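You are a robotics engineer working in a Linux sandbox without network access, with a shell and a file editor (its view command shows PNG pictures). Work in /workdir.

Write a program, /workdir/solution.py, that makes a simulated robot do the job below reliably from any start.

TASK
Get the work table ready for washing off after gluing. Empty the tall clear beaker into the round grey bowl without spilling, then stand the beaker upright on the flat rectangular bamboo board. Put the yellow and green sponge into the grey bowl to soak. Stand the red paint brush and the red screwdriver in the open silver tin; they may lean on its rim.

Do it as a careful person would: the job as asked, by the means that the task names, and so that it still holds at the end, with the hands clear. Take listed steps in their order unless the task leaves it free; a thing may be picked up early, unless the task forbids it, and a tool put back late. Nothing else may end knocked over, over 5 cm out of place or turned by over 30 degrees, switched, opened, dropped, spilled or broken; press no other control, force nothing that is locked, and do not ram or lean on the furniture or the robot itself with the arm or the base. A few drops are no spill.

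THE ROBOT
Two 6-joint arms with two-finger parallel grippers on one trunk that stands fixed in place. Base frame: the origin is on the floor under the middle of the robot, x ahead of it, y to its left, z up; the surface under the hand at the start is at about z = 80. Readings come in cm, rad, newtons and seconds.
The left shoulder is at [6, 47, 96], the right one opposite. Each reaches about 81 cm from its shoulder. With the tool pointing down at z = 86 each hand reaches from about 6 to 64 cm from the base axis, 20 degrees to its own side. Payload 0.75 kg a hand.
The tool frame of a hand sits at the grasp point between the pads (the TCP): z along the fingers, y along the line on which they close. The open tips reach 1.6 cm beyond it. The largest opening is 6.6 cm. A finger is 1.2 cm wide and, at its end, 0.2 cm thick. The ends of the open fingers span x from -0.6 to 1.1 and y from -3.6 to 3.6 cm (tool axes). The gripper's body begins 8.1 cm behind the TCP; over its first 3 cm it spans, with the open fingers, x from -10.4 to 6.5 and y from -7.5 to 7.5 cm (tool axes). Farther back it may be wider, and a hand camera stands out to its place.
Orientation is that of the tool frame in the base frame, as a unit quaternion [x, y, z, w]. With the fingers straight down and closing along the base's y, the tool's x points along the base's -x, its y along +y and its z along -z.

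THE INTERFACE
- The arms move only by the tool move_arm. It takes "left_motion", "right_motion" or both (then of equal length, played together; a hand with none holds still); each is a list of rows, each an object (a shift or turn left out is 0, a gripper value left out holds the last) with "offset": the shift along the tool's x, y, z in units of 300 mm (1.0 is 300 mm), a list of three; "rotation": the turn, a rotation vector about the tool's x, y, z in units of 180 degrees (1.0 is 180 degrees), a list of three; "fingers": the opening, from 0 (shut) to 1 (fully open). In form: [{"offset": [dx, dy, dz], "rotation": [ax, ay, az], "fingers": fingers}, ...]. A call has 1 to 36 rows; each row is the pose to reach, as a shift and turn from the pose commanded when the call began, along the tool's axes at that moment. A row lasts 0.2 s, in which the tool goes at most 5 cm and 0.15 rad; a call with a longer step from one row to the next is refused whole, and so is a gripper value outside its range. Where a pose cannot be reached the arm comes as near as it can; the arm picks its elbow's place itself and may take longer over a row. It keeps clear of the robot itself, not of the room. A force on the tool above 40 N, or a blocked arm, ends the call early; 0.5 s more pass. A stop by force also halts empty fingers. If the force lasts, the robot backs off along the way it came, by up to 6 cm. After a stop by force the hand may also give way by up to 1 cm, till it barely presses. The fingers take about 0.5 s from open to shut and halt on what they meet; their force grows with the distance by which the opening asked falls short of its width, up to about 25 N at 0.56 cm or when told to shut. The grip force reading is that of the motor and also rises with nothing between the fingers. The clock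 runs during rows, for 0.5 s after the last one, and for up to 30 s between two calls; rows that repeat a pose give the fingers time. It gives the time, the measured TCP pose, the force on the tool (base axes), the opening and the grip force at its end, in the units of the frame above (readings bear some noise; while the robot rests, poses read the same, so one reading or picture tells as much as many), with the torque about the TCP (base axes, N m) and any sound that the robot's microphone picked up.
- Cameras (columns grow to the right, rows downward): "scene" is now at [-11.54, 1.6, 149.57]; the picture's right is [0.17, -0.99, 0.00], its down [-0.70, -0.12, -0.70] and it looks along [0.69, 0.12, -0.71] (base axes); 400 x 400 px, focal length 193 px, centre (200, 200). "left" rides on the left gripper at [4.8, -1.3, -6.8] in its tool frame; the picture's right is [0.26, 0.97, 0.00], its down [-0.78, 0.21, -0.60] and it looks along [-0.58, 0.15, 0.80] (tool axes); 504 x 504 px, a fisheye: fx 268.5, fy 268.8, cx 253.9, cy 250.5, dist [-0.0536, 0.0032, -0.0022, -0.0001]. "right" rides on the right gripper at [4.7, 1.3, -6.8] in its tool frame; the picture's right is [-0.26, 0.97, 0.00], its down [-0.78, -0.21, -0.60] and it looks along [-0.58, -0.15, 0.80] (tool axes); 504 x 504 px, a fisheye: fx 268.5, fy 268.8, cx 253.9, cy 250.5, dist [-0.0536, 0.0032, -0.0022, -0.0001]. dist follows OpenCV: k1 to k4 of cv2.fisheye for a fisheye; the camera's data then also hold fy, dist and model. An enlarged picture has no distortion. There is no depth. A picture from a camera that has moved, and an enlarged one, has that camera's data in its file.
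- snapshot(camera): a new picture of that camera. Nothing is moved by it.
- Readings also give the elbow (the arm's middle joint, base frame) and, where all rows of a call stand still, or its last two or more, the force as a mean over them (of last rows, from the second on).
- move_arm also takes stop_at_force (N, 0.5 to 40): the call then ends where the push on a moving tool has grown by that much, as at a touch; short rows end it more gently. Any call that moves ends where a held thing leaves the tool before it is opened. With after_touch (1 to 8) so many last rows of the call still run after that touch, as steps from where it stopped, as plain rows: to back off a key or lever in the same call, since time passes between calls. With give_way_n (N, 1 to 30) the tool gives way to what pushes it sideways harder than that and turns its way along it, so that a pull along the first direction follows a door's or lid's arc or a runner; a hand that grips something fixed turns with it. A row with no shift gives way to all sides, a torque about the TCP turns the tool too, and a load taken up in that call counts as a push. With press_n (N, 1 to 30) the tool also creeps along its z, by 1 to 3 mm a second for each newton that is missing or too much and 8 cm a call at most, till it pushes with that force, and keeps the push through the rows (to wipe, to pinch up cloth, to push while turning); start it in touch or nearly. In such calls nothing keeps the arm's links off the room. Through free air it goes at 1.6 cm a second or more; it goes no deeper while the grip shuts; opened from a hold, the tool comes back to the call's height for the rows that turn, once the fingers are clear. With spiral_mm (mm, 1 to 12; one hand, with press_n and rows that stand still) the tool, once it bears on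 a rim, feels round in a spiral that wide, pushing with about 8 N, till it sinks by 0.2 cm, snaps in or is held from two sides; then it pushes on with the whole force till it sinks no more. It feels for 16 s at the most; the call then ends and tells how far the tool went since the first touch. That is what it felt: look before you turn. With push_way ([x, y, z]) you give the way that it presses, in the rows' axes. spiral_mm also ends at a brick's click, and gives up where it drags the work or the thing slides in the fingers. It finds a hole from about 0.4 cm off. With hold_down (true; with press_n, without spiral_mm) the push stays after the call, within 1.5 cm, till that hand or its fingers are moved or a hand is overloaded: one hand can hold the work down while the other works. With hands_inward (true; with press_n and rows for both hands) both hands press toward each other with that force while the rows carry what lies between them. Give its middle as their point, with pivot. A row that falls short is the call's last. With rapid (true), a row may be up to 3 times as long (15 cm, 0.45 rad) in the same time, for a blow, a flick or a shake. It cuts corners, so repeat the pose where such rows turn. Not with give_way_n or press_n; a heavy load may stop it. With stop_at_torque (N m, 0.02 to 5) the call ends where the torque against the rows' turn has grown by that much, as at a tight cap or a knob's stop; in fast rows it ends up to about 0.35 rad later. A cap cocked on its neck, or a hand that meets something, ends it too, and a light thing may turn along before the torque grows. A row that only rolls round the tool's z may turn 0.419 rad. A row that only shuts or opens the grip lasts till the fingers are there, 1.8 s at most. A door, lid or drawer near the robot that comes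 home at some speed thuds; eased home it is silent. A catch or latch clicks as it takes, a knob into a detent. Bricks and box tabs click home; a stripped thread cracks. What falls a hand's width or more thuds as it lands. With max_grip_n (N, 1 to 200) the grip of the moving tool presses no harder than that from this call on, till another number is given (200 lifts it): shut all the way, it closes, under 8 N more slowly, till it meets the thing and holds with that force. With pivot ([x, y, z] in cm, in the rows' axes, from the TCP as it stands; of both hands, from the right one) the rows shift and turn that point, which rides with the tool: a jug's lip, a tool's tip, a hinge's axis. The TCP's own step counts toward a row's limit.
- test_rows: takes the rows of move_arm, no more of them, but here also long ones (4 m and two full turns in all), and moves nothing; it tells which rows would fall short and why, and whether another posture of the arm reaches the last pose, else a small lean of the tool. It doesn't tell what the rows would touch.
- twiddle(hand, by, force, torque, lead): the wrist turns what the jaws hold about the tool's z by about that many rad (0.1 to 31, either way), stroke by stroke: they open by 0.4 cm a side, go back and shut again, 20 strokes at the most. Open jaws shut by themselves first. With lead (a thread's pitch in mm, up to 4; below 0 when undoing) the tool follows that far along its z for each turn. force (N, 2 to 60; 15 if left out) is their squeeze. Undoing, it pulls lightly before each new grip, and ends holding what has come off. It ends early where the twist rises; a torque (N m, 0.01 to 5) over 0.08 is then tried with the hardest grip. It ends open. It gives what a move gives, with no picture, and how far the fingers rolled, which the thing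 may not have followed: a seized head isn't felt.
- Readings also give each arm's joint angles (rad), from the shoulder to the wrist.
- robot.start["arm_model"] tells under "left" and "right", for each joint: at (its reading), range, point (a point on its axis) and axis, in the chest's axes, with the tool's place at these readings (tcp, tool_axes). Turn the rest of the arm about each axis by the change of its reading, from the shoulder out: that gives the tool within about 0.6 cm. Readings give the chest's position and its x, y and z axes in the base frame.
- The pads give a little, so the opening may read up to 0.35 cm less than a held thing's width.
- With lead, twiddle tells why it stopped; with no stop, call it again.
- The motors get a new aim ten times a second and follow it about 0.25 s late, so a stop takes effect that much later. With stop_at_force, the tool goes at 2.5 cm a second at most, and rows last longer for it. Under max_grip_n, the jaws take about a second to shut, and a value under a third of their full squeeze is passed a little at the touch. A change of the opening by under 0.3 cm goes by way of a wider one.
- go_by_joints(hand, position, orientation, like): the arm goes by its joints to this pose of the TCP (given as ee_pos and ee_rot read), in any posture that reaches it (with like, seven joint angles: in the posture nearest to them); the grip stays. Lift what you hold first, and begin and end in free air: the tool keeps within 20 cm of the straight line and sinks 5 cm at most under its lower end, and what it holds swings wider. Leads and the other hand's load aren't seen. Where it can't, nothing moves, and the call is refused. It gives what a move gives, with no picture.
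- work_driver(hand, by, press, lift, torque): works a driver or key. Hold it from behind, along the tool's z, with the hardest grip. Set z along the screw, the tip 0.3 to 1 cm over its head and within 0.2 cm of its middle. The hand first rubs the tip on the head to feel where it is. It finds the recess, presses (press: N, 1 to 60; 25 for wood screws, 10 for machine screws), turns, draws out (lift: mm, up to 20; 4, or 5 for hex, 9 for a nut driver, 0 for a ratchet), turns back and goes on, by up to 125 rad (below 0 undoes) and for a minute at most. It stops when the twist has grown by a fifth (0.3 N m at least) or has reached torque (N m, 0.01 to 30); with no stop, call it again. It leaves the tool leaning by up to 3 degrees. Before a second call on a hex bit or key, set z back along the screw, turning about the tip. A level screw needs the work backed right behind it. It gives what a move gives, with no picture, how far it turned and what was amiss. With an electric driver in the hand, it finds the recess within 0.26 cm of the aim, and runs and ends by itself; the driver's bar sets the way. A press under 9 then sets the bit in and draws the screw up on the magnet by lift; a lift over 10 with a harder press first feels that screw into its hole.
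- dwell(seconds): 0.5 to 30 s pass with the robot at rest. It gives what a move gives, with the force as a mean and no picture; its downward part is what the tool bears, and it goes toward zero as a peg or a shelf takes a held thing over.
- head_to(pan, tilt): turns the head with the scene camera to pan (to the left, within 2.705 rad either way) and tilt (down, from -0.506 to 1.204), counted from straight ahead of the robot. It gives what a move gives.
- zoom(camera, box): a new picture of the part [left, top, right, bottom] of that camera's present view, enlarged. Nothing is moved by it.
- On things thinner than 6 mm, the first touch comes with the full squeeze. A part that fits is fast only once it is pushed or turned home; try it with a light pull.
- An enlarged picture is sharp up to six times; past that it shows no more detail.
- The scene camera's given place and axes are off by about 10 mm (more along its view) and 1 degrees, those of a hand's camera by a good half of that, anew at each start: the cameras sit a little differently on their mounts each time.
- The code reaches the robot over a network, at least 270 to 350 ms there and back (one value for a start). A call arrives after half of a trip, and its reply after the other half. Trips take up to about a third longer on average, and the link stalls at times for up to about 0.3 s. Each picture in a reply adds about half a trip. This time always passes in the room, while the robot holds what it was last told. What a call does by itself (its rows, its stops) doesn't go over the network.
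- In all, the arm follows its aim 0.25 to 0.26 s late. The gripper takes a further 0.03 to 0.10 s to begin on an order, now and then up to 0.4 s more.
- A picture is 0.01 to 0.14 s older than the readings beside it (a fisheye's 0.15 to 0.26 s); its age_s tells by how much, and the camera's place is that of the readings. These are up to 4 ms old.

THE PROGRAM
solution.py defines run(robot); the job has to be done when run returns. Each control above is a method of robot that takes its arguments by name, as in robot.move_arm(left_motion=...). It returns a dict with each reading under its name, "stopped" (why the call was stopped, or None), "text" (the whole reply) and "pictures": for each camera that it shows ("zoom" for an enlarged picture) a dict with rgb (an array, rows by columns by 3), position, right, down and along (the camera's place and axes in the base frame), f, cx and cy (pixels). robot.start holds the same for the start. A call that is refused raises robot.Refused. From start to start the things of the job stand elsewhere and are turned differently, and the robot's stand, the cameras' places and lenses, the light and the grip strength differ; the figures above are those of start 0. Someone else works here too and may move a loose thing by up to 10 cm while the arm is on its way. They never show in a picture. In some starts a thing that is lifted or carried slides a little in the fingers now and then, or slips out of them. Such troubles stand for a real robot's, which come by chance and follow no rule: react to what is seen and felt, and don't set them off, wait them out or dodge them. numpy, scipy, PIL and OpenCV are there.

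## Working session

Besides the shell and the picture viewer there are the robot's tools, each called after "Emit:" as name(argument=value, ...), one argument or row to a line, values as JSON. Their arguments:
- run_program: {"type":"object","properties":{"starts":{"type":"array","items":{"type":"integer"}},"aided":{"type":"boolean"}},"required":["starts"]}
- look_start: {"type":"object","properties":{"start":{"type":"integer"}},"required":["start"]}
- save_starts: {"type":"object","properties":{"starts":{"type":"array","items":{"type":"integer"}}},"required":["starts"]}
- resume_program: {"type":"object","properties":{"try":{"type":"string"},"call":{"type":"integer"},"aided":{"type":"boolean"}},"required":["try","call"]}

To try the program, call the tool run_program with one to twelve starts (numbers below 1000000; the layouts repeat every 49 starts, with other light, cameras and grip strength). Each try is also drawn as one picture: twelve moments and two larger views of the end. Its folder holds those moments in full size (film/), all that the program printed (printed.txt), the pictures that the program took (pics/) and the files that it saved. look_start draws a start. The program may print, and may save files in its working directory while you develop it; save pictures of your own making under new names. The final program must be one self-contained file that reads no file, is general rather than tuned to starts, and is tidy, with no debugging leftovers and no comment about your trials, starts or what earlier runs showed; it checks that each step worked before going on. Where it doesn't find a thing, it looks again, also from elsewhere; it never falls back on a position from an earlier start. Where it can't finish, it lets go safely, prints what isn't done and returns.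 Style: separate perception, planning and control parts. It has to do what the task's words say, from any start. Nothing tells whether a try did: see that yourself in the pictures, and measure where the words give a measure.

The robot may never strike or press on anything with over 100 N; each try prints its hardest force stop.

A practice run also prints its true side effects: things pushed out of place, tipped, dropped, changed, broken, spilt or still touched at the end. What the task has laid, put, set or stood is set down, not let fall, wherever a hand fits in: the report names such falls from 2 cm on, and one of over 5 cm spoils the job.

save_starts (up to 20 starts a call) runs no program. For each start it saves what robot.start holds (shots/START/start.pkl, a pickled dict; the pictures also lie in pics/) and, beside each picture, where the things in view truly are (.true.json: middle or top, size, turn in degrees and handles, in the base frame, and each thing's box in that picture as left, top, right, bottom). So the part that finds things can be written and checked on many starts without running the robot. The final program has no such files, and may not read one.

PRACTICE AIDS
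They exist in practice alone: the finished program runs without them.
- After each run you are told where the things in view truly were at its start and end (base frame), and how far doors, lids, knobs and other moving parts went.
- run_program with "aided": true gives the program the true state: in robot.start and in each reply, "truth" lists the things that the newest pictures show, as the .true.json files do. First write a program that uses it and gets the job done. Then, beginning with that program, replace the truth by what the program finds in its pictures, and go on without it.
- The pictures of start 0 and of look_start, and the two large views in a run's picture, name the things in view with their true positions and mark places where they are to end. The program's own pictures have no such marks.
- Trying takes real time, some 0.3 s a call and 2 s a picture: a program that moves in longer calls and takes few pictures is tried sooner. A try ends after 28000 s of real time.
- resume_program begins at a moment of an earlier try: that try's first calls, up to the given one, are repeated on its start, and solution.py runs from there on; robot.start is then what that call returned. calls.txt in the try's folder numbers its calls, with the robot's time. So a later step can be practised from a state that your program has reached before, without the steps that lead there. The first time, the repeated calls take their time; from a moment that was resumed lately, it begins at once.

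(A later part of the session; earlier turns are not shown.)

```bash
cd /workdir; cat src/a_geometry.py src/b_models.py src/c_camera.py
```

```text
"""Clear the gluing table: empty the beaker, soak the sponge, stand the two tools in the tin.

Lengths are in cm, angles in rad, places in the robot's base frame.
Parts: geometry and models, perception, planning, control, and the job itself.
"""
import time
from dataclasses import dataclass, field, replace
from itertools import combinations, product

import cv2
import numpy as np
from scipy.optimize import least_squares
from scipy.spatial.transform import Rotation

# ======================================================================================
# Geometry and models
# ======================================================================================

TABLE = 80.0
DEG = np.pi / 180
UP = np.array([0.0, 0.0, 1.0])


class Trouble(Exception):
    """A step did not go as planned; the message tells what was seen or felt."""


def unit(v):
    v = np.asarray(v, float)
    return v / (np.linalg.norm(v, axis=-1, keepdims=True) + 1e-12)


def heading(angle):
    return np.array([np.cos(angle), np.sin(angle), 0.0])


def bearing(v):
    return float(np.arctan2(v[1], v[0]))


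def wrap(angle, period=2 * np.pi):
    return (angle + period / 2) % period - period / 2


def at_height(point, z):
    return np.array([point[0], point[1], z], float)


def rot_x(a):
    c, s = np.cos(a), np.sin(a)
    return np.array([[1, 0, 0], [0, c, -s], [0, s, c]])


def rot_y(a):
    c, s = np.cos(a), np.sin(a)
    return np.array([[c, 0, s], [0, 1, 0], [-s, 0, c]])


def rot_z(a):
    c, s = np.cos(a), np.sin(a)
    return np.array([[c, -s, 0], [s, c, 0], [0, 0, 1]])


def tipped(toward, angle):
    """The turn that tips an upright thing's top by an angle toward a compass direction."""
    return rot_z(toward) @ rot_y(angle) @ rot_z(-toward)


def turn_of(vector):
    return cv2.Rodrigues(np.asarray(vector, float))[0]


def vector_of(turn):
    return cv2.Rodrigues(np.ascontiguousarray(turn))[0].ravel()


def drum(low, low_radius, high, high_radius):
    """Corners of an upright cone section."""
    spokes = np.array([heading(a) for a in np.arange(0, 360, 15) * DEG])
    return np.vstack([spokes * r + UP * z for z, r in
                      zip(np.linspace(low, high, 4), np.linspace(low_radius, high_radius, 4))])


def slab(length, width, low, high, bevel):
    """Corners of a flat block with cut corners."""
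    x, y = length / 2, width / 2
    quarter = [(x, 0), (x, y - bevel), (x - bevel, y), (x / 2, y), (0, y)]
    return np.array([(i * u, j * v, z) for (u, v), i, j, z in product(quarter, (-1, 1), (-1, 1), (low, high))])


def shank(colour, *sections):
    """Convex pieces of a long part, from its sections (place along it, half width, half height)."""
    angles = np.arange(22.5, 360, 45) * DEG
    rings = [np.column_stack([np.full(8, x), 1.08 * w * np.cos(angles), 1.08 * h * np.sin(angles)])
             for x, w, h in sections]
    return [(colour, np.vstack(pair)) for pair in zip(rings, rings[1:])]


@dataclass
class Model:
    """A kind of thing about its middle: size, convex parts by colour, and the ways it can lie."""
    size: tuple
    parts: list
    period: float = 0.0             # the turn after which it looks the same; 0 if it is round
    foot_radius: float = 0.0        # of open vessels only
    rolls: tuple = (0.0,)
    least_match: float = 0.6


BEAKER, BOWL, BOARD, SPONGE = "beaker", "bowl", "board", "sponge"
BRUSH, DRIVER, TIN = "paint brush", "screwdriver", "tin"
HOLDER = {BEAKER: BOARD, SPONGE: BOWL, BRUSH: TIN, DRIVER: TIN}

MODELS = {
    BOWL: Model((14.4, 14.4, 6.0), [("slate", drum(-3, 6.3, 3, 7.15))], foot_radius=6.1),
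    BOARD: Model((20.0, 14.0, 1.9), [("bamboo", slab(20, 14, -0.6, 0.95, 0.1))], np.pi),
    TIN: Model((7.3, 7.3, 8.5), [("dark", drum(4.25, 3.5, 4.25, 3.5)), ("steel", drum(-4.25, 3.6, 4.1, 3.6))],
               foot_radius=3.6, least_match=0.76),
    SPONGE: Model((9.0, 6.0, 3.2), [("green", slab(9, 6, 0.9, 1.6, 0.5)), ("yellow", slab(9, 6, -1.6, 0.9, 0.5))],
                  np.pi, rolls=(0.0, np.pi, np.pi / 2, -np.pi / 2)),
    BRUSH: Model((16.5, 3.8, 1.2),
                 shank("red", (-8.25, 0.35, 0.3), (-7.6, 0.8, 0.45), (-6.4, 1.0, 0.5), (-2.6, 0.55, 0.4),
                       (-1.4, 0.8, 0.45), (1.25, 1.7, 0.55))
                 + shank(None, (1.3, 1.85, 0.6), (3.9, 1.85, 0.6))
                 + shank("dark", (4.0, 1.85, 0.5), (6.1, 1.9, 0.45), (8.2, 1.9, 0.3)), 2 * np.pi),
    DRIVER: Model((13.5, 2.3, 2.2),
                  shank("pink", (-6.75, 0.8, 0.8), (-6.2, 1.1, 1.1), (-1.2, 1.12, 1.12), (1.25, 0.9, 0.9))
                  + shank("thin", (1.5, 0.35, 0.35), (4.1, 0.27, 0.27), (6.7, 0.25, 0.25)), 2 * np.pi),
    BEAKER: Model((9.0, 9.0, 12.0), [("water", drum(-4.9, 3.7, -3.15, 3.8)), (None, drum(-6, 3.75, 6, 4.5))],
                  foot_radius=3.75),
}


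@dataclass
class Thing:
    """A thing with its pose, in the base frame or, while it is held, in the hand's."""
    name: str
    middle: np.ndarray
    axes: np.ndarray

    @classmethod
    def lying(cls, name, place, yaw=0.0, roll=0.0, on=TABLE):
        axes = rot_z(yaw) @ rot_x(roll)
        return cls(name, at_height(place, on + np.abs(axes[2]) @ MODELS[name].size / 2), axes)

    @property
    def model(self):
        return MODELS[self.name]

    @property
    def half(self):
        return np.array(self.model.size) / 2

    @property
    def top(self):
        return self.middle[2] + np.abs(self.axes[2]) @ self.half

    @property
    def yaw(self):
        return bearing(self.axes[:, 0])

    def place(self, points):
        return self.middle + np.asarray(points) @ self.axes.T

    def skin(self):
        return self.place(np.vstack([corners for _, corners in self.model.parts]))

    def nudged(self, shift=(0, 0, 0), turn=(0, 0, 0)):
        return Thing(self.name, self.middle + shift, turn_of(turn) @ self.axes)

    def in_hand(self, tcp, axes):
        return Thing(self.name, axes.T @ (self.middle - tcp), axes.T @ self.axes)

    def in_room(self, tcp, axes):
        return Thing(self.name, tcp + axes @ self.middle, axes @ self.axes)

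    def apart_from(self, other):
        """How far its farthest point lies from where it does in another pose on the table."""
        turn = abs(wrap(self.yaw - other.yaw, self.model.period)) if self.model.period else 0.0
        return np.linalg.norm(self.middle - other.middle) + turn * self.half[0]

    def distance(self, points):
        """Distance of points from a vessel's wall, or from the box round any other thing."""
        local, half = (points - self.middle) @ self.axes, self.half
        if self.model.foot_radius:
            foot = np.array([self.model.foot_radius, -half[2]])
            wall = half[1:] - foot
            section = np.stack([np.hypot(local[..., 0], local[..., 1]), local[..., 2]], -1) - foot
            along = np.clip(section @ wall / (wall @ wall), 0, 1)
            return np.linalg.norm(section - along[..., None] * wall, axis=-1)
        beyond = np.abs(local) - half
        return np.linalg.norm(np.maximum(beyond, 0), axis=-1) + np.minimum(beyond.max(-1), 0)


class ArmModel:
    """Kinematics and bulk of one arm; `q` are its six joint angles."""
    UPPER, FORE, HAND, BEND = 30.594, 30.0, 19.98, 0.1974
    EASY, REACH = 55.0, 59.0        # spans from shoulder to wrist; beyond EASY, friction reads as a high force
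    OPEN, TIP = 6.6, 1.6
    LIMITS = np.array([[-1.9, 1.9], [-1.6, 1.2], [0.3, 3.0], [-1.5, 1.5], [-1.75, 2.15], [-3.0, 3.0]])
    FINGERS = np.array([(i * x, j * y, z, radius) for i, j, (x, y, z, radius) in product((-1, 1), (-1, 1), [
        (0.2, 0.25, 1.1, 0.5), (0.45, 0.4, -0.2, 0.75), (0.9, 0.7, -1.8, 0.95), (1.25, 0.95, -3.5, 1.25),
        (1.6, 1.15, -5.3, 1.5), (0.9, 1.15, -7.2, 1.6)])])
    BODY = np.array([(x, y, -9.6, 2.0) for x, y in product((-1.6, 1.6), (-6, -3, 0, 3, 6))]
                    + [(5.2, -1.5, -7.6, 1.9), (-5.5, 0, -12, 3), (-9.2, 0, -12.2, 3.2), (0, 0, -14, 4.2)])

    def __init__(self, side):
        self.side = side
        self.mirror = 1 if side == "left" else -1
        self.shoulder = np.array([6.0, 47.0 * self.mirror, 96.0])
        self.signs = np.array([-self.mirror, 1, 1, -self.mirror, 1, -self.mirror])

    def chain(self, q):
        """Elbow, wrist, TCP and the tool's axes."""
        q = q * self.signs
        swing = rot_z(q[0])
        forearm = swing @ rot_y(q[1] + q[2])
        axes = forearm @ rot_z(q[3]) @ rot_y(q[4]) @ rot_z(q[5])
        elbow = self.shoulder + self.UPPER * swing @ rot_y(q[1] + self.BEND)[:, 2]
        wrist = elbow + self.FORE * forearm[:, 2]
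        return elbow, wrist, wrist + self.HAND * axes[:, 2], axes

    def pose(self, q):
        return self.chain(q)[2:]

    def joints(self, tcp, axes):
        """The elbow-up posture with an unflipped wrist for a pose, or None."""
        wrist = tcp - self.HAND * axes[:, 2] - self.shoulder
        span = np.linalg.norm(wrist)
        if not 15 < span < self.REACH + 0.6:
            return None
        swing, slope = bearing(wrist), np.arccos(wrist[2] / span)
        upper = slope - np.arccos((self.UPPER ** 2 + span ** 2 - self.FORE ** 2) / (2 * self.UPPER * span))
        fore = slope + np.arccos((self.FORE ** 2 + span ** 2 - self.UPPER ** 2) / (2 * self.FORE * span))
        rest = (rot_z(swing) @ rot_y(fore)).T @ axes
        twist = wrap(bearing(rest[:, 2]), np.pi) if abs(rest[1, 2]) > 1e-7 else 0.0
        rest = rot_z(-twist) @ rest
        q = self.signs * [swing, upper - self.BEND, fore - upper + self.BEND, twist,
                          np.arctan2(rest[0, 2], rest[2, 2]), np.arctan2(rest[1, 0], rest[1, 1])]
        return q if ((q > self.LIMITS[:, 0]) & (q < self.LIMITS[:, 1])).all() else None

    def span(self, tcp, axes):
        return np.linalg.norm(tcp - self.HAND * axes[:, 2] - self.shoulder)

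    def drawn_in(self, tcp, axes, span=0.0):
        """The TCP, moved level toward the shoulder till the arm's span is this one or an easy one."""
        wrist = tcp - self.HAND * axes[:, 2] - self.shoulder
        level, span = at_height(wrist, 0), np.clip(span, self.EASY, self.REACH + 0.5)
        return tcp - max(np.linalg.norm(level) - np.sqrt(max(span ** 2 - wrist[2] ** 2, 0)), 0) * unit(level)

    def shifted(self, tcp, axes, offset, turn):
        """A pose moved, swinging along with the arm, and turned about the fingertips."""
        swung = rot_z(bearing(tcp + offset - self.shoulder) - bearing(tcp - self.shoulder)) @ axes
        turned = turn_of(turn) @ swung
        return tcp + offset + self.TIP * (swung - turned)[:, 2], turned

    def in_plane(self, tcp, pitch=0.0, roll=0.0):
        """Tool axes with the fingers in the arm's plane, raised outward by `pitch` from straight down."""
        return rot_z(bearing(tcp - self.shoulder)) @ rot_y(np.pi - pitch) @ rot_z(roll)

    def balls(self, q, width):
        """Middles and radii of balls that cover the arm, those of the fingers first."""
        elbow, wrist, tcp, axes = self.chain(q)
        hand = np.vstack([self.FINGERS, self.BODY * [1, self.mirror, 1, 1]])
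        hand[:len(self.FINGERS), 1] += np.sign(self.FINGERS[:, 1]) * width / 2
        links = np.vstack([np.linspace(wrist, elbow, 9), np.linspace(elbow, self.shoulder, 9)[1:5]])
        return (np.vstack([tcp + hand[:, :3] @ axes.T, links]),
                np.concatenate([hand[:, 3], np.full(len(links), 4.2)]))


# ======================================================================================
# Perception: cameras
# ======================================================================================

class Camera:
    """A picture with its camera; `fix` is a correction (shift, turn) in the camera's own axes."""

    def __init__(self, picture, fix=None):
        self.picture = picture
        self.rgb = picture["rgb"]
        self.eye = np.array(picture["position"], float)
        axes = np.column_stack([picture["right"], picture["down"], picture["along"]])
        self.axes = turn_of(vector_of(axes))
        if fix is not None:
            self.eye = self.eye + self.axes @ fix[:3]
            self.axes = self.axes @ turn_of(fix[3:])
        self.focal = np.array([picture["f"], picture.get("fy", picture["f"])])
        self.centre = np.array([picture["cx"], picture["cy"]]) - 0.5
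        self.fisheye = picture.get("dist")

    def project(self, points):
        local = (np.asarray(points, float) - self.eye) @ self.axes
        if self.fisheye is None:
            return local[..., :2] / np.maximum(local[..., 2:], 1e-3) * self.focal + self.centre
        radius = np.linalg.norm(local[..., :2], axis=-1, keepdims=True) + 1e-9
        angle = np.arctan2(radius, local[..., 2:])
        bent = angle * np.polyval([*self.fisheye[::-1], 1.0], angle ** 2)
        return local[..., :2] / radius * bent * self.focal + self.centre

    def shows(self, pixels, margin=0.0):
        last = np.array(self.rgb.shape[1::-1]) - 1
        return ((pixels >= margin) & (pixels <= last - margin)).all(-1)

    def across(self, points, tangents):
        """Pixels of an outline, and its directions along and across in the picture."""
        pixels = self.project(points)
        along = unit(self.project(points + 0.01 * tangents) - pixels)
        return pixels, along, along[:, ::-1] * [1, -1]


def sample(image, pixels):
    pixels = np.asarray(pixels, np.float32)
    if pixels.ndim == 2:
        return sample(image, pixels[None])[0]
    return cv2.remap(image, pixels[..., 0], pixels[..., 1], cv2.INTER_LINEAR)


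def blurred(image, sigma):
    return cv2.GaussianBlur(np.asarray(image, np.float32), (0, 0), sigma)


def ramp(value, low, high):
    return np.clip((value - low) / (high - low), 0, 1)


def paint(canvas, pixels, value):
    hull = cv2.convexHull(np.round(np.clip(pixels, -4000, 4000) * 16).astype(np.int32))
    cv2.fillConvexPoly(canvas, hull, value, cv2.LINE_8, 4)


def line_outline(*ends, count=12):
    """Points and tangents along straight edges, each given by its two ends."""
    steps = np.linspace(0.08, 0.92, count)[:, None]
    ends = np.array(ends, float)
    return (np.vstack([a + (b - a) * steps for a, b in ends]),
            np.repeat(unit(ends[:, 1] - ends[:, 0]), count, axis=0))


def circle_outline(middle, radius, count=60):
    spokes = np.array([heading(a) for a in np.arange(count) * 2 * np.pi / count])
    return middle + radius * spokes, np.cross(UP, spokes)


def find_edges(camera, image, outline, reach):
    """Look across an outline for the strongest edge within `reach` pixels.

    In a one-channel image only rising edges count. Gives pixels, normals and strengths.
    """
    pixels, along, normal = camera.across(*outline)
    steps = np.arange(-reach - 1, reach + 1.01, 0.5)
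    lines = pixels[:, None] + steps[None, :, None] * normal[:, None]
    profile = sum(sample(image, lines + k * along[:, None]) for k in (-3, -1, 1, 3)) / 4
    slope = profile[:, 2:] - profile[:, :-2]
    if slope.ndim == 3:
        slope = np.linalg.norm(slope, axis=2)
    steps = steps[1:-1]
    best = np.argmax((slope * np.exp(-0.5 * (steps / reach) ** 2))[:, 1:-1], axis=1) + 1
    before, peak, after = (slope[np.arange(len(best)), best + k] for k in (-1, 0, 1))
    bend = np.minimum(before - 2 * peak + after, -1e-9)
    shift = steps[best] + 0.5 * np.clip(0.5 * (before - after) / bend, -1, 1)
    return pixels + shift[:, None] * normal, normal, peak * camera.shows(pixels, reach + 4)


def mount_outline(side):
    """Edges of the robot's own deck and shoulder plate, dark to bright across each."""
    plate, deck, cable_box = 84.43, 83.3, 88.96
    corners = [(16.24, 42.79, plate), (10.21, 36.76, plate), (1.79, 36.76, plate),
               (-2.95, 41.5, plate), (-11, 41.5, plate)]
    points, tangents = line_outline(*zip(corners[1:], corners),
                                    ((17.855, 44, deck), (17.855, 28, deck)),
                                    ((-11, 42.88, cable_box), (-2, 42.88, cable_box)))
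    return (points, tangents) if side == "left" else (points * [1, -1, 1], tangents * [-1, 1, -1])


def calibrate_head(pictures):
    """The head camera's mounting error, from a picture of each of the robot's shoulder plates."""
    spread = np.array([1, 1, 2, 0.02, 0.02, 0.02])
    views = [(picture, mount_outline(side)) for side, picture in pictures.items()]

    def best_shift(picture, outline):
        down, right = np.gradient(blurred(np.log(picture["rgb"].mean(2) + 10), 2))
        pixels, _, normal = Camera(picture).across(*outline)
        tries = pixels + np.array(list(product(range(-80, 81, 2), repeat=2)))[:, None]
        rise = sample(right, tries) * normal[:, 0] + sample(down, tries) * normal[:, 1]
        return tries[np.clip(rise, -0.005, 0.025).mean(1).argmax()]

    def rough_misfit(fix):
        return np.concatenate([(Camera(picture, fix).project(outline[0]) - pixels).mean(0) / 2
                               for (picture, outline), pixels in zip(views, shifted)] + [fix / spread])

    def misfit(fix):
        gaps = [((Camera(picture, fix).project(outline[0]) - pixels) * normal).sum(1)[strength > 1]
                for (picture, outline), (pixels, normal, strength) in zip(views, edges)]
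        return np.concatenate(gaps + [0.2 * fix / spread])

    shifted = [best_shift(*view) for view in views]
    fix = least_squares(rough_misfit, np.zeros(6), x_scale=spread).x
    for reach in (8, 4, 2):
        edges = [find_edges(Camera(picture, fix), blurred(picture["rgb"].mean(2), 0.8), outline, reach)
                 for picture, outline in views]
        fix = least_squares(misfit, fix, x_scale=spread, loss="cauchy", f_scale=reach / 4).x
    if np.sum(np.abs(misfit(fix)) < 0.6) < 80:
        raise Trouble("the head camera does not show the robot's shoulder plates clearly")
    return fix


def calibrate_hand(pictures, tcp, axes):
    """A hand camera's mounting error, and the pixels its open fingers cover.

    The fingers are what stays dark in pictures from several places; the last one is from the given pose.
    """
    light = np.max([blurred(p["rgb"].max(2) / np.percentile(p["rgb"], 95), 0.7) for p in pictures], axis=0)
    dark = ramp(light, 0.7, 0.3).astype(np.float32)
    camera, half, reach = Camera(pictures[-1]), 16, 55
    tips, seen = [], []
    for side in (-1, 1):
        wedge = tcp + (np.array([[0.6, 3.3, 1.6], [-0.6, 3.3, 1.6], [1.3, 4.0, -0.5]]) * [1, side, 1]) @ axes.T
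        pixels = camera.project(wedge)
        template = np.zeros((2 * half + 1,) * 2, np.float32)
        paint(template, 2 * (pixels - pixels[0]) + half, 1)
        patch = cv2.getRectSubPix(dark, (2 * (half + reach) + 1,) * 2, pixels[0].tolist())
        misfit, _, best, _ = cv2.minMaxLoc(cv2.matchTemplate(patch, template, cv2.TM_SQDIFF))
        if misfit > 0.05 * template.size:
            return None
        tips.append(wedge[0])
        seen.append(pixels[0] + best - reach)
    spread = np.array([0.5, 0.5, 0.8, 0.01, 0.01, 0.01])
    fit = least_squares(lambda fix: np.append(Camera(pictures[-1], fix).project(tips) - seen, fix / spread),
                        np.zeros(6), x_scale=spread)
    return (fit.x, cv2.dilate(dark, np.ones((5, 5), np.uint8)) > 0.6) if fit.cost < 14 else None
```

```bash
cd /workdir; cat src/d_find.py
```

```text
# ======================================================================================
# Perception: things
# ======================================================================================

def colour_cast(images):
    """The colour that the white table has in these pictures, scaled to a mean of 1."""
    pixels = np.vstack([image[::3, ::3].reshape(-1, 3) for image in images]).astype(float)
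    pixels = pixels[pixels.max(1) < 245]
    pixels = pixels[pixels.min(1) > np.percentile(pixels.min(1), 80)]
    return np.median(pixels / pixels.mean(1, keepdims=True), axis=0)


def colour_maps(rgb, cast):
    """For each colour of the models, how well every pixel agrees with it (0 to 1)."""
    image = blurred(rgb / cast, 0.7) + 2
    light = image.mean(2) / np.percentile(image.min(2), 90)
    glare = np.mean(rgb.min(2) > 250)               # the more of the picture is burnt out, the paler the rest looks
    r, g, b = np.moveaxis(image, 2, 0)
    red, yellow = (r - g) / (r + g), (g - b) / (g + b)
    blue = blurred((b - r) / (b + r), 1.0)
    cyan = blurred(0.35 * yellow - red, 1.0) * ramp(np.hypot(red, yellow), 0.12, 0.09)
    plain = ramp(np.hypot(red, yellow), 0.16, 0.09)
    grey = ramp(light, 0.32, 0.4) * ramp(light - 0.17 * glare, 0.84, 0.76)
    reddish = ramp(red + 0.12 * glare * (rgb[..., 0] > 240), 0.16, 0.28) * ramp(yellow, 0.13, 0.08)
    rosy = ramp(blurred(yellow * reddish, 2) / (blurred(reddish, 2) + 1e-3), -0.005, -0.035)
    disc = cv2.getStructuringElement(cv2.MORPH_ELLIPSE, (11, 11))
    ridge = cv2.morphologyEx(light, cv2.MORPH_CLOSE, disc) - cv2.morphologyEx(light, cv2.MORPH_OPEN, disc)
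    maps = {
        "red": reddish * (1 - 0.7 * rosy),
        "pink": reddish * (0.3 + 0.7 * rosy),
        "green": ramp(red, -0.05, -0.11) * ramp(yellow, 0.02, 0.06),
        "yellow": ramp(yellow, 0.08, 0.14) * ramp(np.abs(red - 0.015), 0.07, 0.045),
        "bamboo": ramp(yellow, 0.07, 0.12) * ramp(np.abs(red - 0.07), 0.09, 0.065) * ramp(light, 0.3, 0.4),
        "slate": ramp(cyan, 0.008, 0.02) * ramp(blue, 0.02, 0.04) * ramp(light, 0.25, 0.35),
        "water": ramp(cyan, 0.011, 0.022) * ramp(light, 0.4, 0.55),
        "dark": ramp(light, 0.48, 0.36) * ramp(np.hypot(red, yellow), 0.22, 0.14),
        "sodden": ramp(yellow - red, 0.04, 0.08),
        "robot": ramp(light, 0.6, 0.5) * ramp(np.hypot(red, yellow), 0.2, 0.12),
        "steel": grey * ramp(np.abs(blue + 0.02), 0.07, 0.04) * plain,
        "thin": cv2.dilate(ramp(ridge, 0.1, 0.25) * plain, np.ones((3, 3), np.uint8)),
        "table": ramp(light, 0.55, 0.65) * ramp(np.abs(blue + 0.04), 0.08, 0.06),
        "tint": yellow,
    }
    return {name: values.astype(np.float32) for name, values in maps.items()}


def climb(score, steps, rounds):
    """The changes, one for each step size, that give the best score; by ever shorter strides."""
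    best = np.zeros(len(steps))
    straight = np.eye(len(steps))
    slanted = [(a + sign * b) * 0.7 for a, b in combinations(straight, 2) for sign in (1, -1)]
    directions = straight, np.array(slanted)
    top = score(best)
    for scale in 0.5 ** np.arange(rounds):
        for sweep in range(10):
            before = top
            for stride in directions[sweep % 2] * steps * scale:
                for tried in (best + stride, best - stride):
                    value = score(tried)
                    if value > top:
                        best, top = tried, value
                        break
            if top == before and sweep:
                break
    return best


@dataclass
class Sighting:
    thing: Thing
    match: float                    # how well its outlines and colours agree, where it can be seen
    seen: float                     # the share of it that can be seen

    @property
    def score(self):
        return self.match * self.seen ** 0.3

    @property
    def sure(self):
        return self.seen > 0.35 and self.match > self.thing.model.least_match


def best_of(sightings):
    return max(sightings, key=lambda sighting: sighting.score)


class View:
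    """One picture, in which things are found by drawing their models and comparing colours."""

    def __init__(self, camera, cast):
        self.camera = camera
        self.colours = colour_maps(camera.rgb, cast)
        self.unblocked = np.ones(camera.rgb.shape[:2], np.uint8)
        self.counted = self.unblocked

    def pixels_per_cm(self, point):
        ends = self.camera.project([point, point + self.camera.axes[:, 0]])
        return float(np.linalg.norm(ends[1] - ends[0]))

    def block(self, middles, radii):
        """Take what is dark within these balls to be the robot, behind which nothing is seen."""
        robot = np.zeros_like(self.unblocked)
        for middle, radius in zip(middles, radii):
            centre = np.clip(self.camera.project(middle), -4000, 4000).astype(int)
            cv2.circle(robot, centre.tolist(), int(min(radius * self.pixels_per_cm(middle), 400)), 1, -1)
        robot &= self.colours["robot"] > 0.5
        self.unblocked &= 1 - cv2.dilate(robot, np.ones((3, 3), np.uint8))

    def leave_out(self, things=(), wall_of=None):
        """From now on pay no heed to these things' pixels, nor to the near wall of a vessel."""
        covered = np.zeros_like(self.unblocked)
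        if wall_of is not None:
            radius, _, rim = wall_of.half
            paint(covered, self.camera.project(wall_of.skin()), 1)
            paint(covered, self.camera.project(wall_of.place(drum(rim, radius, rim, radius))), 0)
        for thing in things:
            for colour, corners in thing.model.parts:
                if colour or thing.name != BEAKER:
                    paint(covered, self.camera.project(thing.place(corners)), 1)
        self.counted = self.unblocked & (1 - cv2.dilate(covered, np.ones((3, 3), np.uint8)))

    def compare(self, thing):
        parts = [(colour, thing.place(corners)) for colour, corners in thing.model.parts if colour]
        parts.sort(key=lambda part: -np.linalg.norm(part[1].mean(0) - self.camera.eye))
        outlines = [self.camera.project(corners) for _, corners in parts]
        halo = int(np.clip(1.1 * self.pixels_per_cm(thing.middle), 3, 20))
        low = np.floor(np.vstack(outlines).min(0)).astype(int) - halo
        high = np.ceil(np.vstack(outlines).max(0)).astype(int) + halo
        first, last = np.maximum(low, 0), np.minimum(high, self.counted.shape[::-1])
        if (last <= first).any() or (high - low).max() > 800:
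            return Sighting(thing, 0.0, 0.0)
        colours = sorted({colour for colour, _ in parts})
        drawing = np.zeros((high - low)[::-1], np.uint8)
        for (colour, _), outline in zip(parts, outlines):
            paint(drawing, outline - low, colours.index(colour) + 1)
        areas = np.bincount(drawing.ravel(), minlength=len(colours) + 1)
        drawing = drawing[first[1] - low[1]:last[1] - low[1], first[0] - low[0]:last[0] - low[0]]
        window = np.s_[first[1]:last[1], first[0]:last[0]]
        counted, spread = self.counted[window] > 0, np.ones((2 * halo + 1,) * 2, np.uint8)
        totals = np.zeros(3)
        for label, colour in enumerate(colours, 1):
            inside, shown = drawing == label, self.colours[colour][window]
            around = (cv2.dilate(inside.view(np.uint8), spread) > 0) & ~inside & counted
            spill = shown[around].sum() / (np.count_nonzero(around) + 1) if colour not in ("thin", "steel") else 0
            inside &= counted
            totals += (np.array([shown[inside].sum() * (1 - spill), np.count_nonzero(inside), areas[label]])
                       / np.sqrt(areas[label] + 30))
        return Sighting(thing, totals[0] / (totals[1] + 1e-6), totals[1] / (totals[2] + 1e-6))

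    def refine(self, thing, rounds=5):
        """The best sighting near a pose, sliding and turning it on the table."""
        def moved(change):
            return thing.nudged(rot_z(thing.yaw) @ at_height(change, 0), UP * change[2:].sum())

        steps = [0.8, 0.8] + [8 * DEG] * bool(thing.model.period)
        return self.compare(moved(climb(lambda change: self.compare(moved(change)).score, steps, rounds)))

    def search(self, name):
        """The best sighting of a thing anywhere on the table in this picture."""
        model = MODELS[name]
        grid = np.stack(np.meshgrid(np.arange(20.0, 80), np.arange(-70.0, 71), indexing="ij"), -1)
        best = Sighting(None, 0.0, 0.0)
        for roll in model.rolls:
            main = 1 if roll else 0
            colour = model.parts[main][0]
            patch = Thing.lying(name, (0, 0), 0, roll).place(np.vstack([c for k, c in model.parts if k == colour]))
            spot = (patch.min(0) + patch.max(0)) / 2
            pixels = self.camera.project(np.dstack([grid, np.full(grid.shape[:2], spot[2])]))
            shown = sample(blurred(self.colours[colour] * self.counted, 2), pixels)
            size = np.sqrt(np.ptp(patch[:, 0]) * np.ptp(patch[:, 1]))
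            blobs = blurred(shown, size / 3) - blurred(shown, size / 1.5)
            peaks = np.argwhere((blobs == cv2.dilate(blobs, np.ones((5, 5), np.uint8))) & (blobs > 0.1))
            for peak in sorted(map(tuple, peaks), key=lambda peak: -blobs[peak])[:4]:
                yaws = np.arange(0, model.period or 0.1, 15 * DEG)
                tries = [self.compare(Thing.lying(name, grid[peak] - (rot_z(yaw) @ spot)[:2], yaw, roll))
                         for yaw in yaws]
                for half in np.array_split(tries, min(len(tries), 2)):
                    start = best_of(half)
                    if start.score > 0.25:
                        best = best_of([best, self.refine(start.thing, 2)])
            if best.score > 0.8:
                break
        return self.refine(best.thing) if best.thing else best
```

```bash
cd /workdir; cat src/e_scene.py src/e_z_eyes.py
```

```text
class Things(dict):
    def __missing__(self, name):
        raise Trouble(f"the {name} is out of sight")


@dataclass
class Scene:
    """What is known of the table: the things of the job, and where it is bare or cluttered."""
    things: Things = field(default_factory=Things)
    missed: dict = field(default_factory=dict)      # where things were when they were lost from sight
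    stowed: set = field(default_factory=set)        # what has been put in or on its holder
    faint: set = field(default_factory=set)         # what a hand's camera made out, but not the head's
    bare: np.ndarray = None
    clutter: np.ndarray = None

    CORNER = np.array([15.0, -75.0])
    CELLS = np.dstack([*np.mgrid[15:91, -75:76], np.full((76, 151), TABLE)])
    CLUTTER_HEIGHT = 4.0

    def cell(self, points):
        index = np.clip(np.round(points[..., :2] - self.CORNER).astype(int), 0, np.array(self.bare.shape) - 1)
        return index[..., 0], index[..., 1]

    def floor(self, points):
        return TABLE + self.CLUTTER_HEIGHT * self.clutter[self.cell(points)]

    def bare_spots(self):
        return self.CELLS[::3, ::3][self.bare[::3, ::3]]

    def clear_of_others(self, thing):
        return all(other.distance(thing.skin()).min() > 2 for other in self.things.values() if other.name != thing.name)

    def has_room_for(self, thing):
        return self.bare[self.cell(thing.skin())].all() and self.clear_of_others(thing)

    def contents(self, holder):
        return [self.things[name] for name in sorted(self.stowed) if HOLDER[name] == holder]

    def stow(self, thing):
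        self.things[thing.name] = thing
        self.stowed.add(thing.name)

    def over_holder(self, thing):
        holder = self.things.get(HOLDER[thing.name])
        return holder is not None and np.linalg.norm((thing.middle - holder.middle)[:2]) < holder.half[1] + 1

    def supposing(self, thing):
        return replace(self, things={**self.things, thing.name: thing})

    def without(self, things):
        names = [thing.name for thing in things]
        return replace(self, things={name: thing for name, thing in self.things.items() if name not in names})

    def map_table(self, views):
        bare, clutter = np.zeros((2, *self.CELLS.shape[:2]), bool)
        for view in views:
            view.leave_out(self.things.values())
            pixels = view.camera.project(self.CELLS)
            seen, table = sample(view.counted, pixels) > 0, sample(view.colours["table"], pixels) > 0.5
            bare |= seen & table
            clutter |= seen & ~table
        block = np.ones((3, 3), np.uint8)
        self.bare = cv2.erode(cv2.morphologyEx(bare.view(np.uint8), cv2.MORPH_CLOSE, block), block) > 0
        self.clutter = cv2.dilate(cv2.morphologyEx((clutter & ~bare).view(np.uint8), cv2.MORPH_OPEN, block), block) > 0

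    def update(self, views, held, by_hand=False):
        """Find what lies on the table in these views. Gives the names of what has moved or gone."""
        changed = set()
        for name in MODELS:
            old = self.things.get(name)
            if name in self.stowed | {thing.name for thing in held} or (old and (by_hand or name in self.faint)):
                continue
            for view in views:
                view.leave_out([thing for thing in self.things.values() if thing.name != name] + list(held))
            new = self.follow(old, views) if old else self.find(name, views, 0.7 * by_hand)
            if new is old:
                continue
            changed.add(name)
            if new is None:
                self.missed[name] = self.things.pop(name)
                continue
            self.things[name] = new
            (self.faint.add if by_hand else self.faint.discard)(name)
            old = old or self.missed.pop(name, new)
            for rider in self.contents(name):
                self.things[rider.name] = rider.nudged(new.middle - old.middle)
        return changed

    def find(self, name, views, least_seen):
        """The pose of a thing that the views show clearly, or well enough where it was missed; else None."""
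        if not views or (name == BEAKER and BOWL not in self.things):       # the bowl can pass for water
            return None
        found = best_of(view.search(name) for view in views)
        if found.sure and found.seen > least_seen:
            return found.thing
        if name in self.missed:
            back = best_of(view.refine(self.missed[name], 3) for view in views)
            if back.match > 0.45 and back.seen > 0.5 and back.thing.apart_from(self.missed[name]) < 2:
                return back.thing
        return None

    @staticmethod
    def follow(old, views):
        """A thing's pose now: the old one unless the views show that it is elsewhere, or gone (None)."""
        found = best_of(view.search(old.name) for view in views)
        there = max((view.compare(old) for view in views), key=lambda sighting: sighting.seen)
        plain = found.sure and found.seen > 0.6
        gone = there.seen > 0.45 and there.match < old.model.least_match - 0.15
        elsewhere = (found.sure and np.linalg.norm(found.thing.middle - old.middle) < 14
                     and found.thing.apart_from(old) > (0.5 if plain else 1.5) and found.score > there.score + 0.08
                     and (found.match > there.match + 0.08 or there.seen < 0.2))
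        if not gone and not elsewhere:
            return old
        return found.thing if plain else None


class Eyes:
    """Takes the pictures, and turns them into views in which the robot's own arms are masked."""
    TILES = [(49.0, y, TABLE) for y in (45, 15, -15, -45)]

    def __init__(self, robot, arms):
        self.robot = robot
        self.arms = arms
        self.wide = self.fix = self.cast = None
        self.first_pose = {arm.side: (arm.tcp, arm.axes) for arm in arms}
        self.hand_pictures = {arm.side: [robot.start["pictures"][arm.side]] for arm in arms}

    def snapshot(self, camera):
        return self.robot.snapshot(camera=camera)["pictures"][camera]

    def turn_head(self, pan):
        self.robot.head_to(pan=pan, tilt=1.0)
        self.wide = Camera(self.snapshot("scene"))
        self.fix = calibrate_head({arm.side: self.zoom((2, 40 * arm.model.mirror, 83), 0.33) for arm in self.arms})

    def enlarge(self, camera, whole, pixel, half):
        u, v = np.clip(pixel, half, np.array(whole["rgb"].shape[1::-1]) - half).astype(int).tolist()
        return self.robot.zoom(camera=camera, box=[u - half, v - half, u + half, v + half])["pictures"]["zoom"]

    def zoom(self, point, spread):
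        return self.enlarge("scene", self.wide.picture, self.wide.project(point), int(spread * self.wide.focal[0]))

    @staticmethod
    def masked(view, arms):
        for arm in arms:
            middles, radii = arm.model.balls(arm.q, arm.width)
            view.block(middles, 1.25 * radii + 0.7)
        return view

    def head_views(self, points, spread=0.25):
        pictures = [self.zoom(point, spread) for point in points]
        if self.cast is None:
            self.cast = colour_cast([picture["rgb"] for picture in pictures])
        return [self.masked(View(Camera(picture, self.fix), self.cast), self.arms) for picture in pictures]

    def hand_view(self, arm):
        """The view between a hand's fully open fingers, true to their tips; None if these aren't made out."""
        picture = self.snapshot(arm.side)
        self.hand_pictures[arm.side].append(picture)
        found = calibrate_hand(self.hand_pictures[arm.side], arm.tcp, arm.axes)
        if found is None:
            return None
        view = View(Camera(picture, found[0]), colour_cast([picture["rgb"]]))
        view.unblocked[found[1]] = 0
        return view

    def side_views(self, arm, point, landmark):
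        """A hand camera's enlarged view of a point near a known thing."""
        mount = self.hand_pictures[arm.side][0]
        tcp, axes = self.first_pose[arm.side]
        pixel = Camera(mount).project(tcp + axes @ arm.axes.T @ (point - arm.tcp))
        return self.trued(arm, self.enlarge(arm.side, mount, pixel, 115), [landmark])

    def wide_views(self, arm, landmarks):
        """All that a hand's camera sees of the table."""
        return self.trued(arm, self.snapshot(arm.side), landmarks)

    def trued(self, arm, picture, landmarks):
        """The view in a hand camera's picture, turned true by known things; no view if none of them is seen."""
        view = self.masked(View(Camera(picture), colour_cast([picture["rgb"]])), [arm])

        def score(change):
            view.camera = Camera(picture, np.array([0, 0, *change]))
            return sum(view.compare(landmark).score for landmark in landmarks)

        start = max((np.array([0, x, y, 0]) * DEG for x, y in product(np.arange(-9, 10, 1.5), repeat=2)), key=score)
        if score(start + climb(lambda change: score(start + change), [0.8, DEG, DEG, 3 * DEG], 5)) < 0.6:
            return []
        return [self.masked(view, [other for other in self.arms if other is not arm])]


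def sight_near(view, thing, shift, turn):
    """The best sighting of a thing free in space, which is likely within `shift` and `turn` of its pose."""
    spread = np.concatenate([shift, turn])

    def moved(change):
        return thing.nudged(thing.axes @ change[:3], thing.axes @ change[3:])

    def score(change):
        return view.compare(moved(change)).score - 0.004 * np.log1p((change / spread) ** 2).sum()

    return view.compare(moved(climb(score, spread, 5)))


def compare_in(views, thing):
    """One sighting from several views, each counting as far as it shows the thing."""
    sightings = [view.compare(thing) for view in views]
    seen = sum(sighting.seen for sighting in sightings)
    return Sighting(thing, sum(s.match * s.seen for s in sightings) / (seen + 1e-6), seen / len(views))


def sight_held(views, load, tcp, axes):
    """Where a held tool is: the hand is not quite where it reads, and the tool may have slid or swung."""
    spread = np.array([0.9, 0.9, 0.5, 3 * DEG, 6 * DEG, 4 * DEG])
    limit = spread * [3.5, 3.5, 3.5, 3, 7, 3]

    def moved(change):
        change = np.clip(change, -limit, limit)
        turn = turn_of(change[3:])
        return Thing(load.name, turn @ load.middle + change[:3], turn @ load.axes).in_room(tcp, axes)

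    def score(change):
        return compare_in(views, moved(change)).score - 0.008 * np.log1p((change / spread) ** 2).sum()

    starts = [max((np.array([slide, aside, 0, 0, swing * DEG, 0])
                   for slide, swing in product((-1.2, 0, 1.2), range(-36, 37, 6))), key=score)
              for aside in (-1.5, -0.5, 0.5, 1.5)]
    ends = [start + climb(lambda change: score(start + change), spread, 4) for start in starts]
    return compare_in(views, moved(max(ends, key=score)))


def sight_in_tin(views, name, tin):
    """The best sighting of a tool that stands on the tin's floor and leans out through its opening."""
    def standing(toward, back, aside, out, spin):
        foot = at_height(tin.middle + rot_z(toward) @ np.clip([-back, aside, 0], -3.2, 3.2), TABLE + 0.5)
        way = unit(at_height(tin.middle + heading(toward) * np.clip(out, 0, 3), tin.top) - foot)
        axes = rot_z(bearing(way)) @ rot_y(np.pi / 2 + np.arccos(way[2])) @ rot_x(spin)
        return compare_in(views, Thing(name, foot + way * MODELS[name].size[0] / 2, axes))

    def refined(start):
        return standing(*start + climb(lambda change: standing(*start + change).score, [0.15, 0.8, 0.8, 0.5, 0.4], 3))

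    starts = map(np.array, product(np.arange(0, 360, 15) * DEG, (-1, 1, 3), (0,), (1.2, 2.5), (0, np.pi / 2)))
    starts = sorted(starts, key=lambda start: -standing(*start).score)[:4]
    return best_of(map(refined, starts))


def share_of_bowl(view, bowl):
    """How much of the bowl's middle shows the sponge's colours."""
    middle = np.zeros_like(view.unblocked)
    paint(middle, view.camera.project(bowl.place(drum(-0.5, 2, -0.5, 2))), 1)
    middle &= view.unblocked
    return (view.colours["sodden"] * middle).sum() / (np.count_nonzero(middle) + 1)


def paling_by(view, beaker, board):
    """How much paler the board is seen through the empty beaker, if that stands there, than beside it."""
    top, through = np.zeros((2, *view.unblocked.shape), np.uint8)
    paint(top, view.camera.project(board.place(slab(19, 13, 0.95, 0.95, 0.1))), 1)
    paint(through, view.camera.project(beaker.skin()), 1)
    top &= view.unblocked
    tints = [view.colours["tint"][(top > 0) & (through == inside)] for inside in (1, 0)]
    return 1 - np.median(tints[0]) / np.median(tints[1]) if min(map(len, tints)) > 100 else 0.0
```

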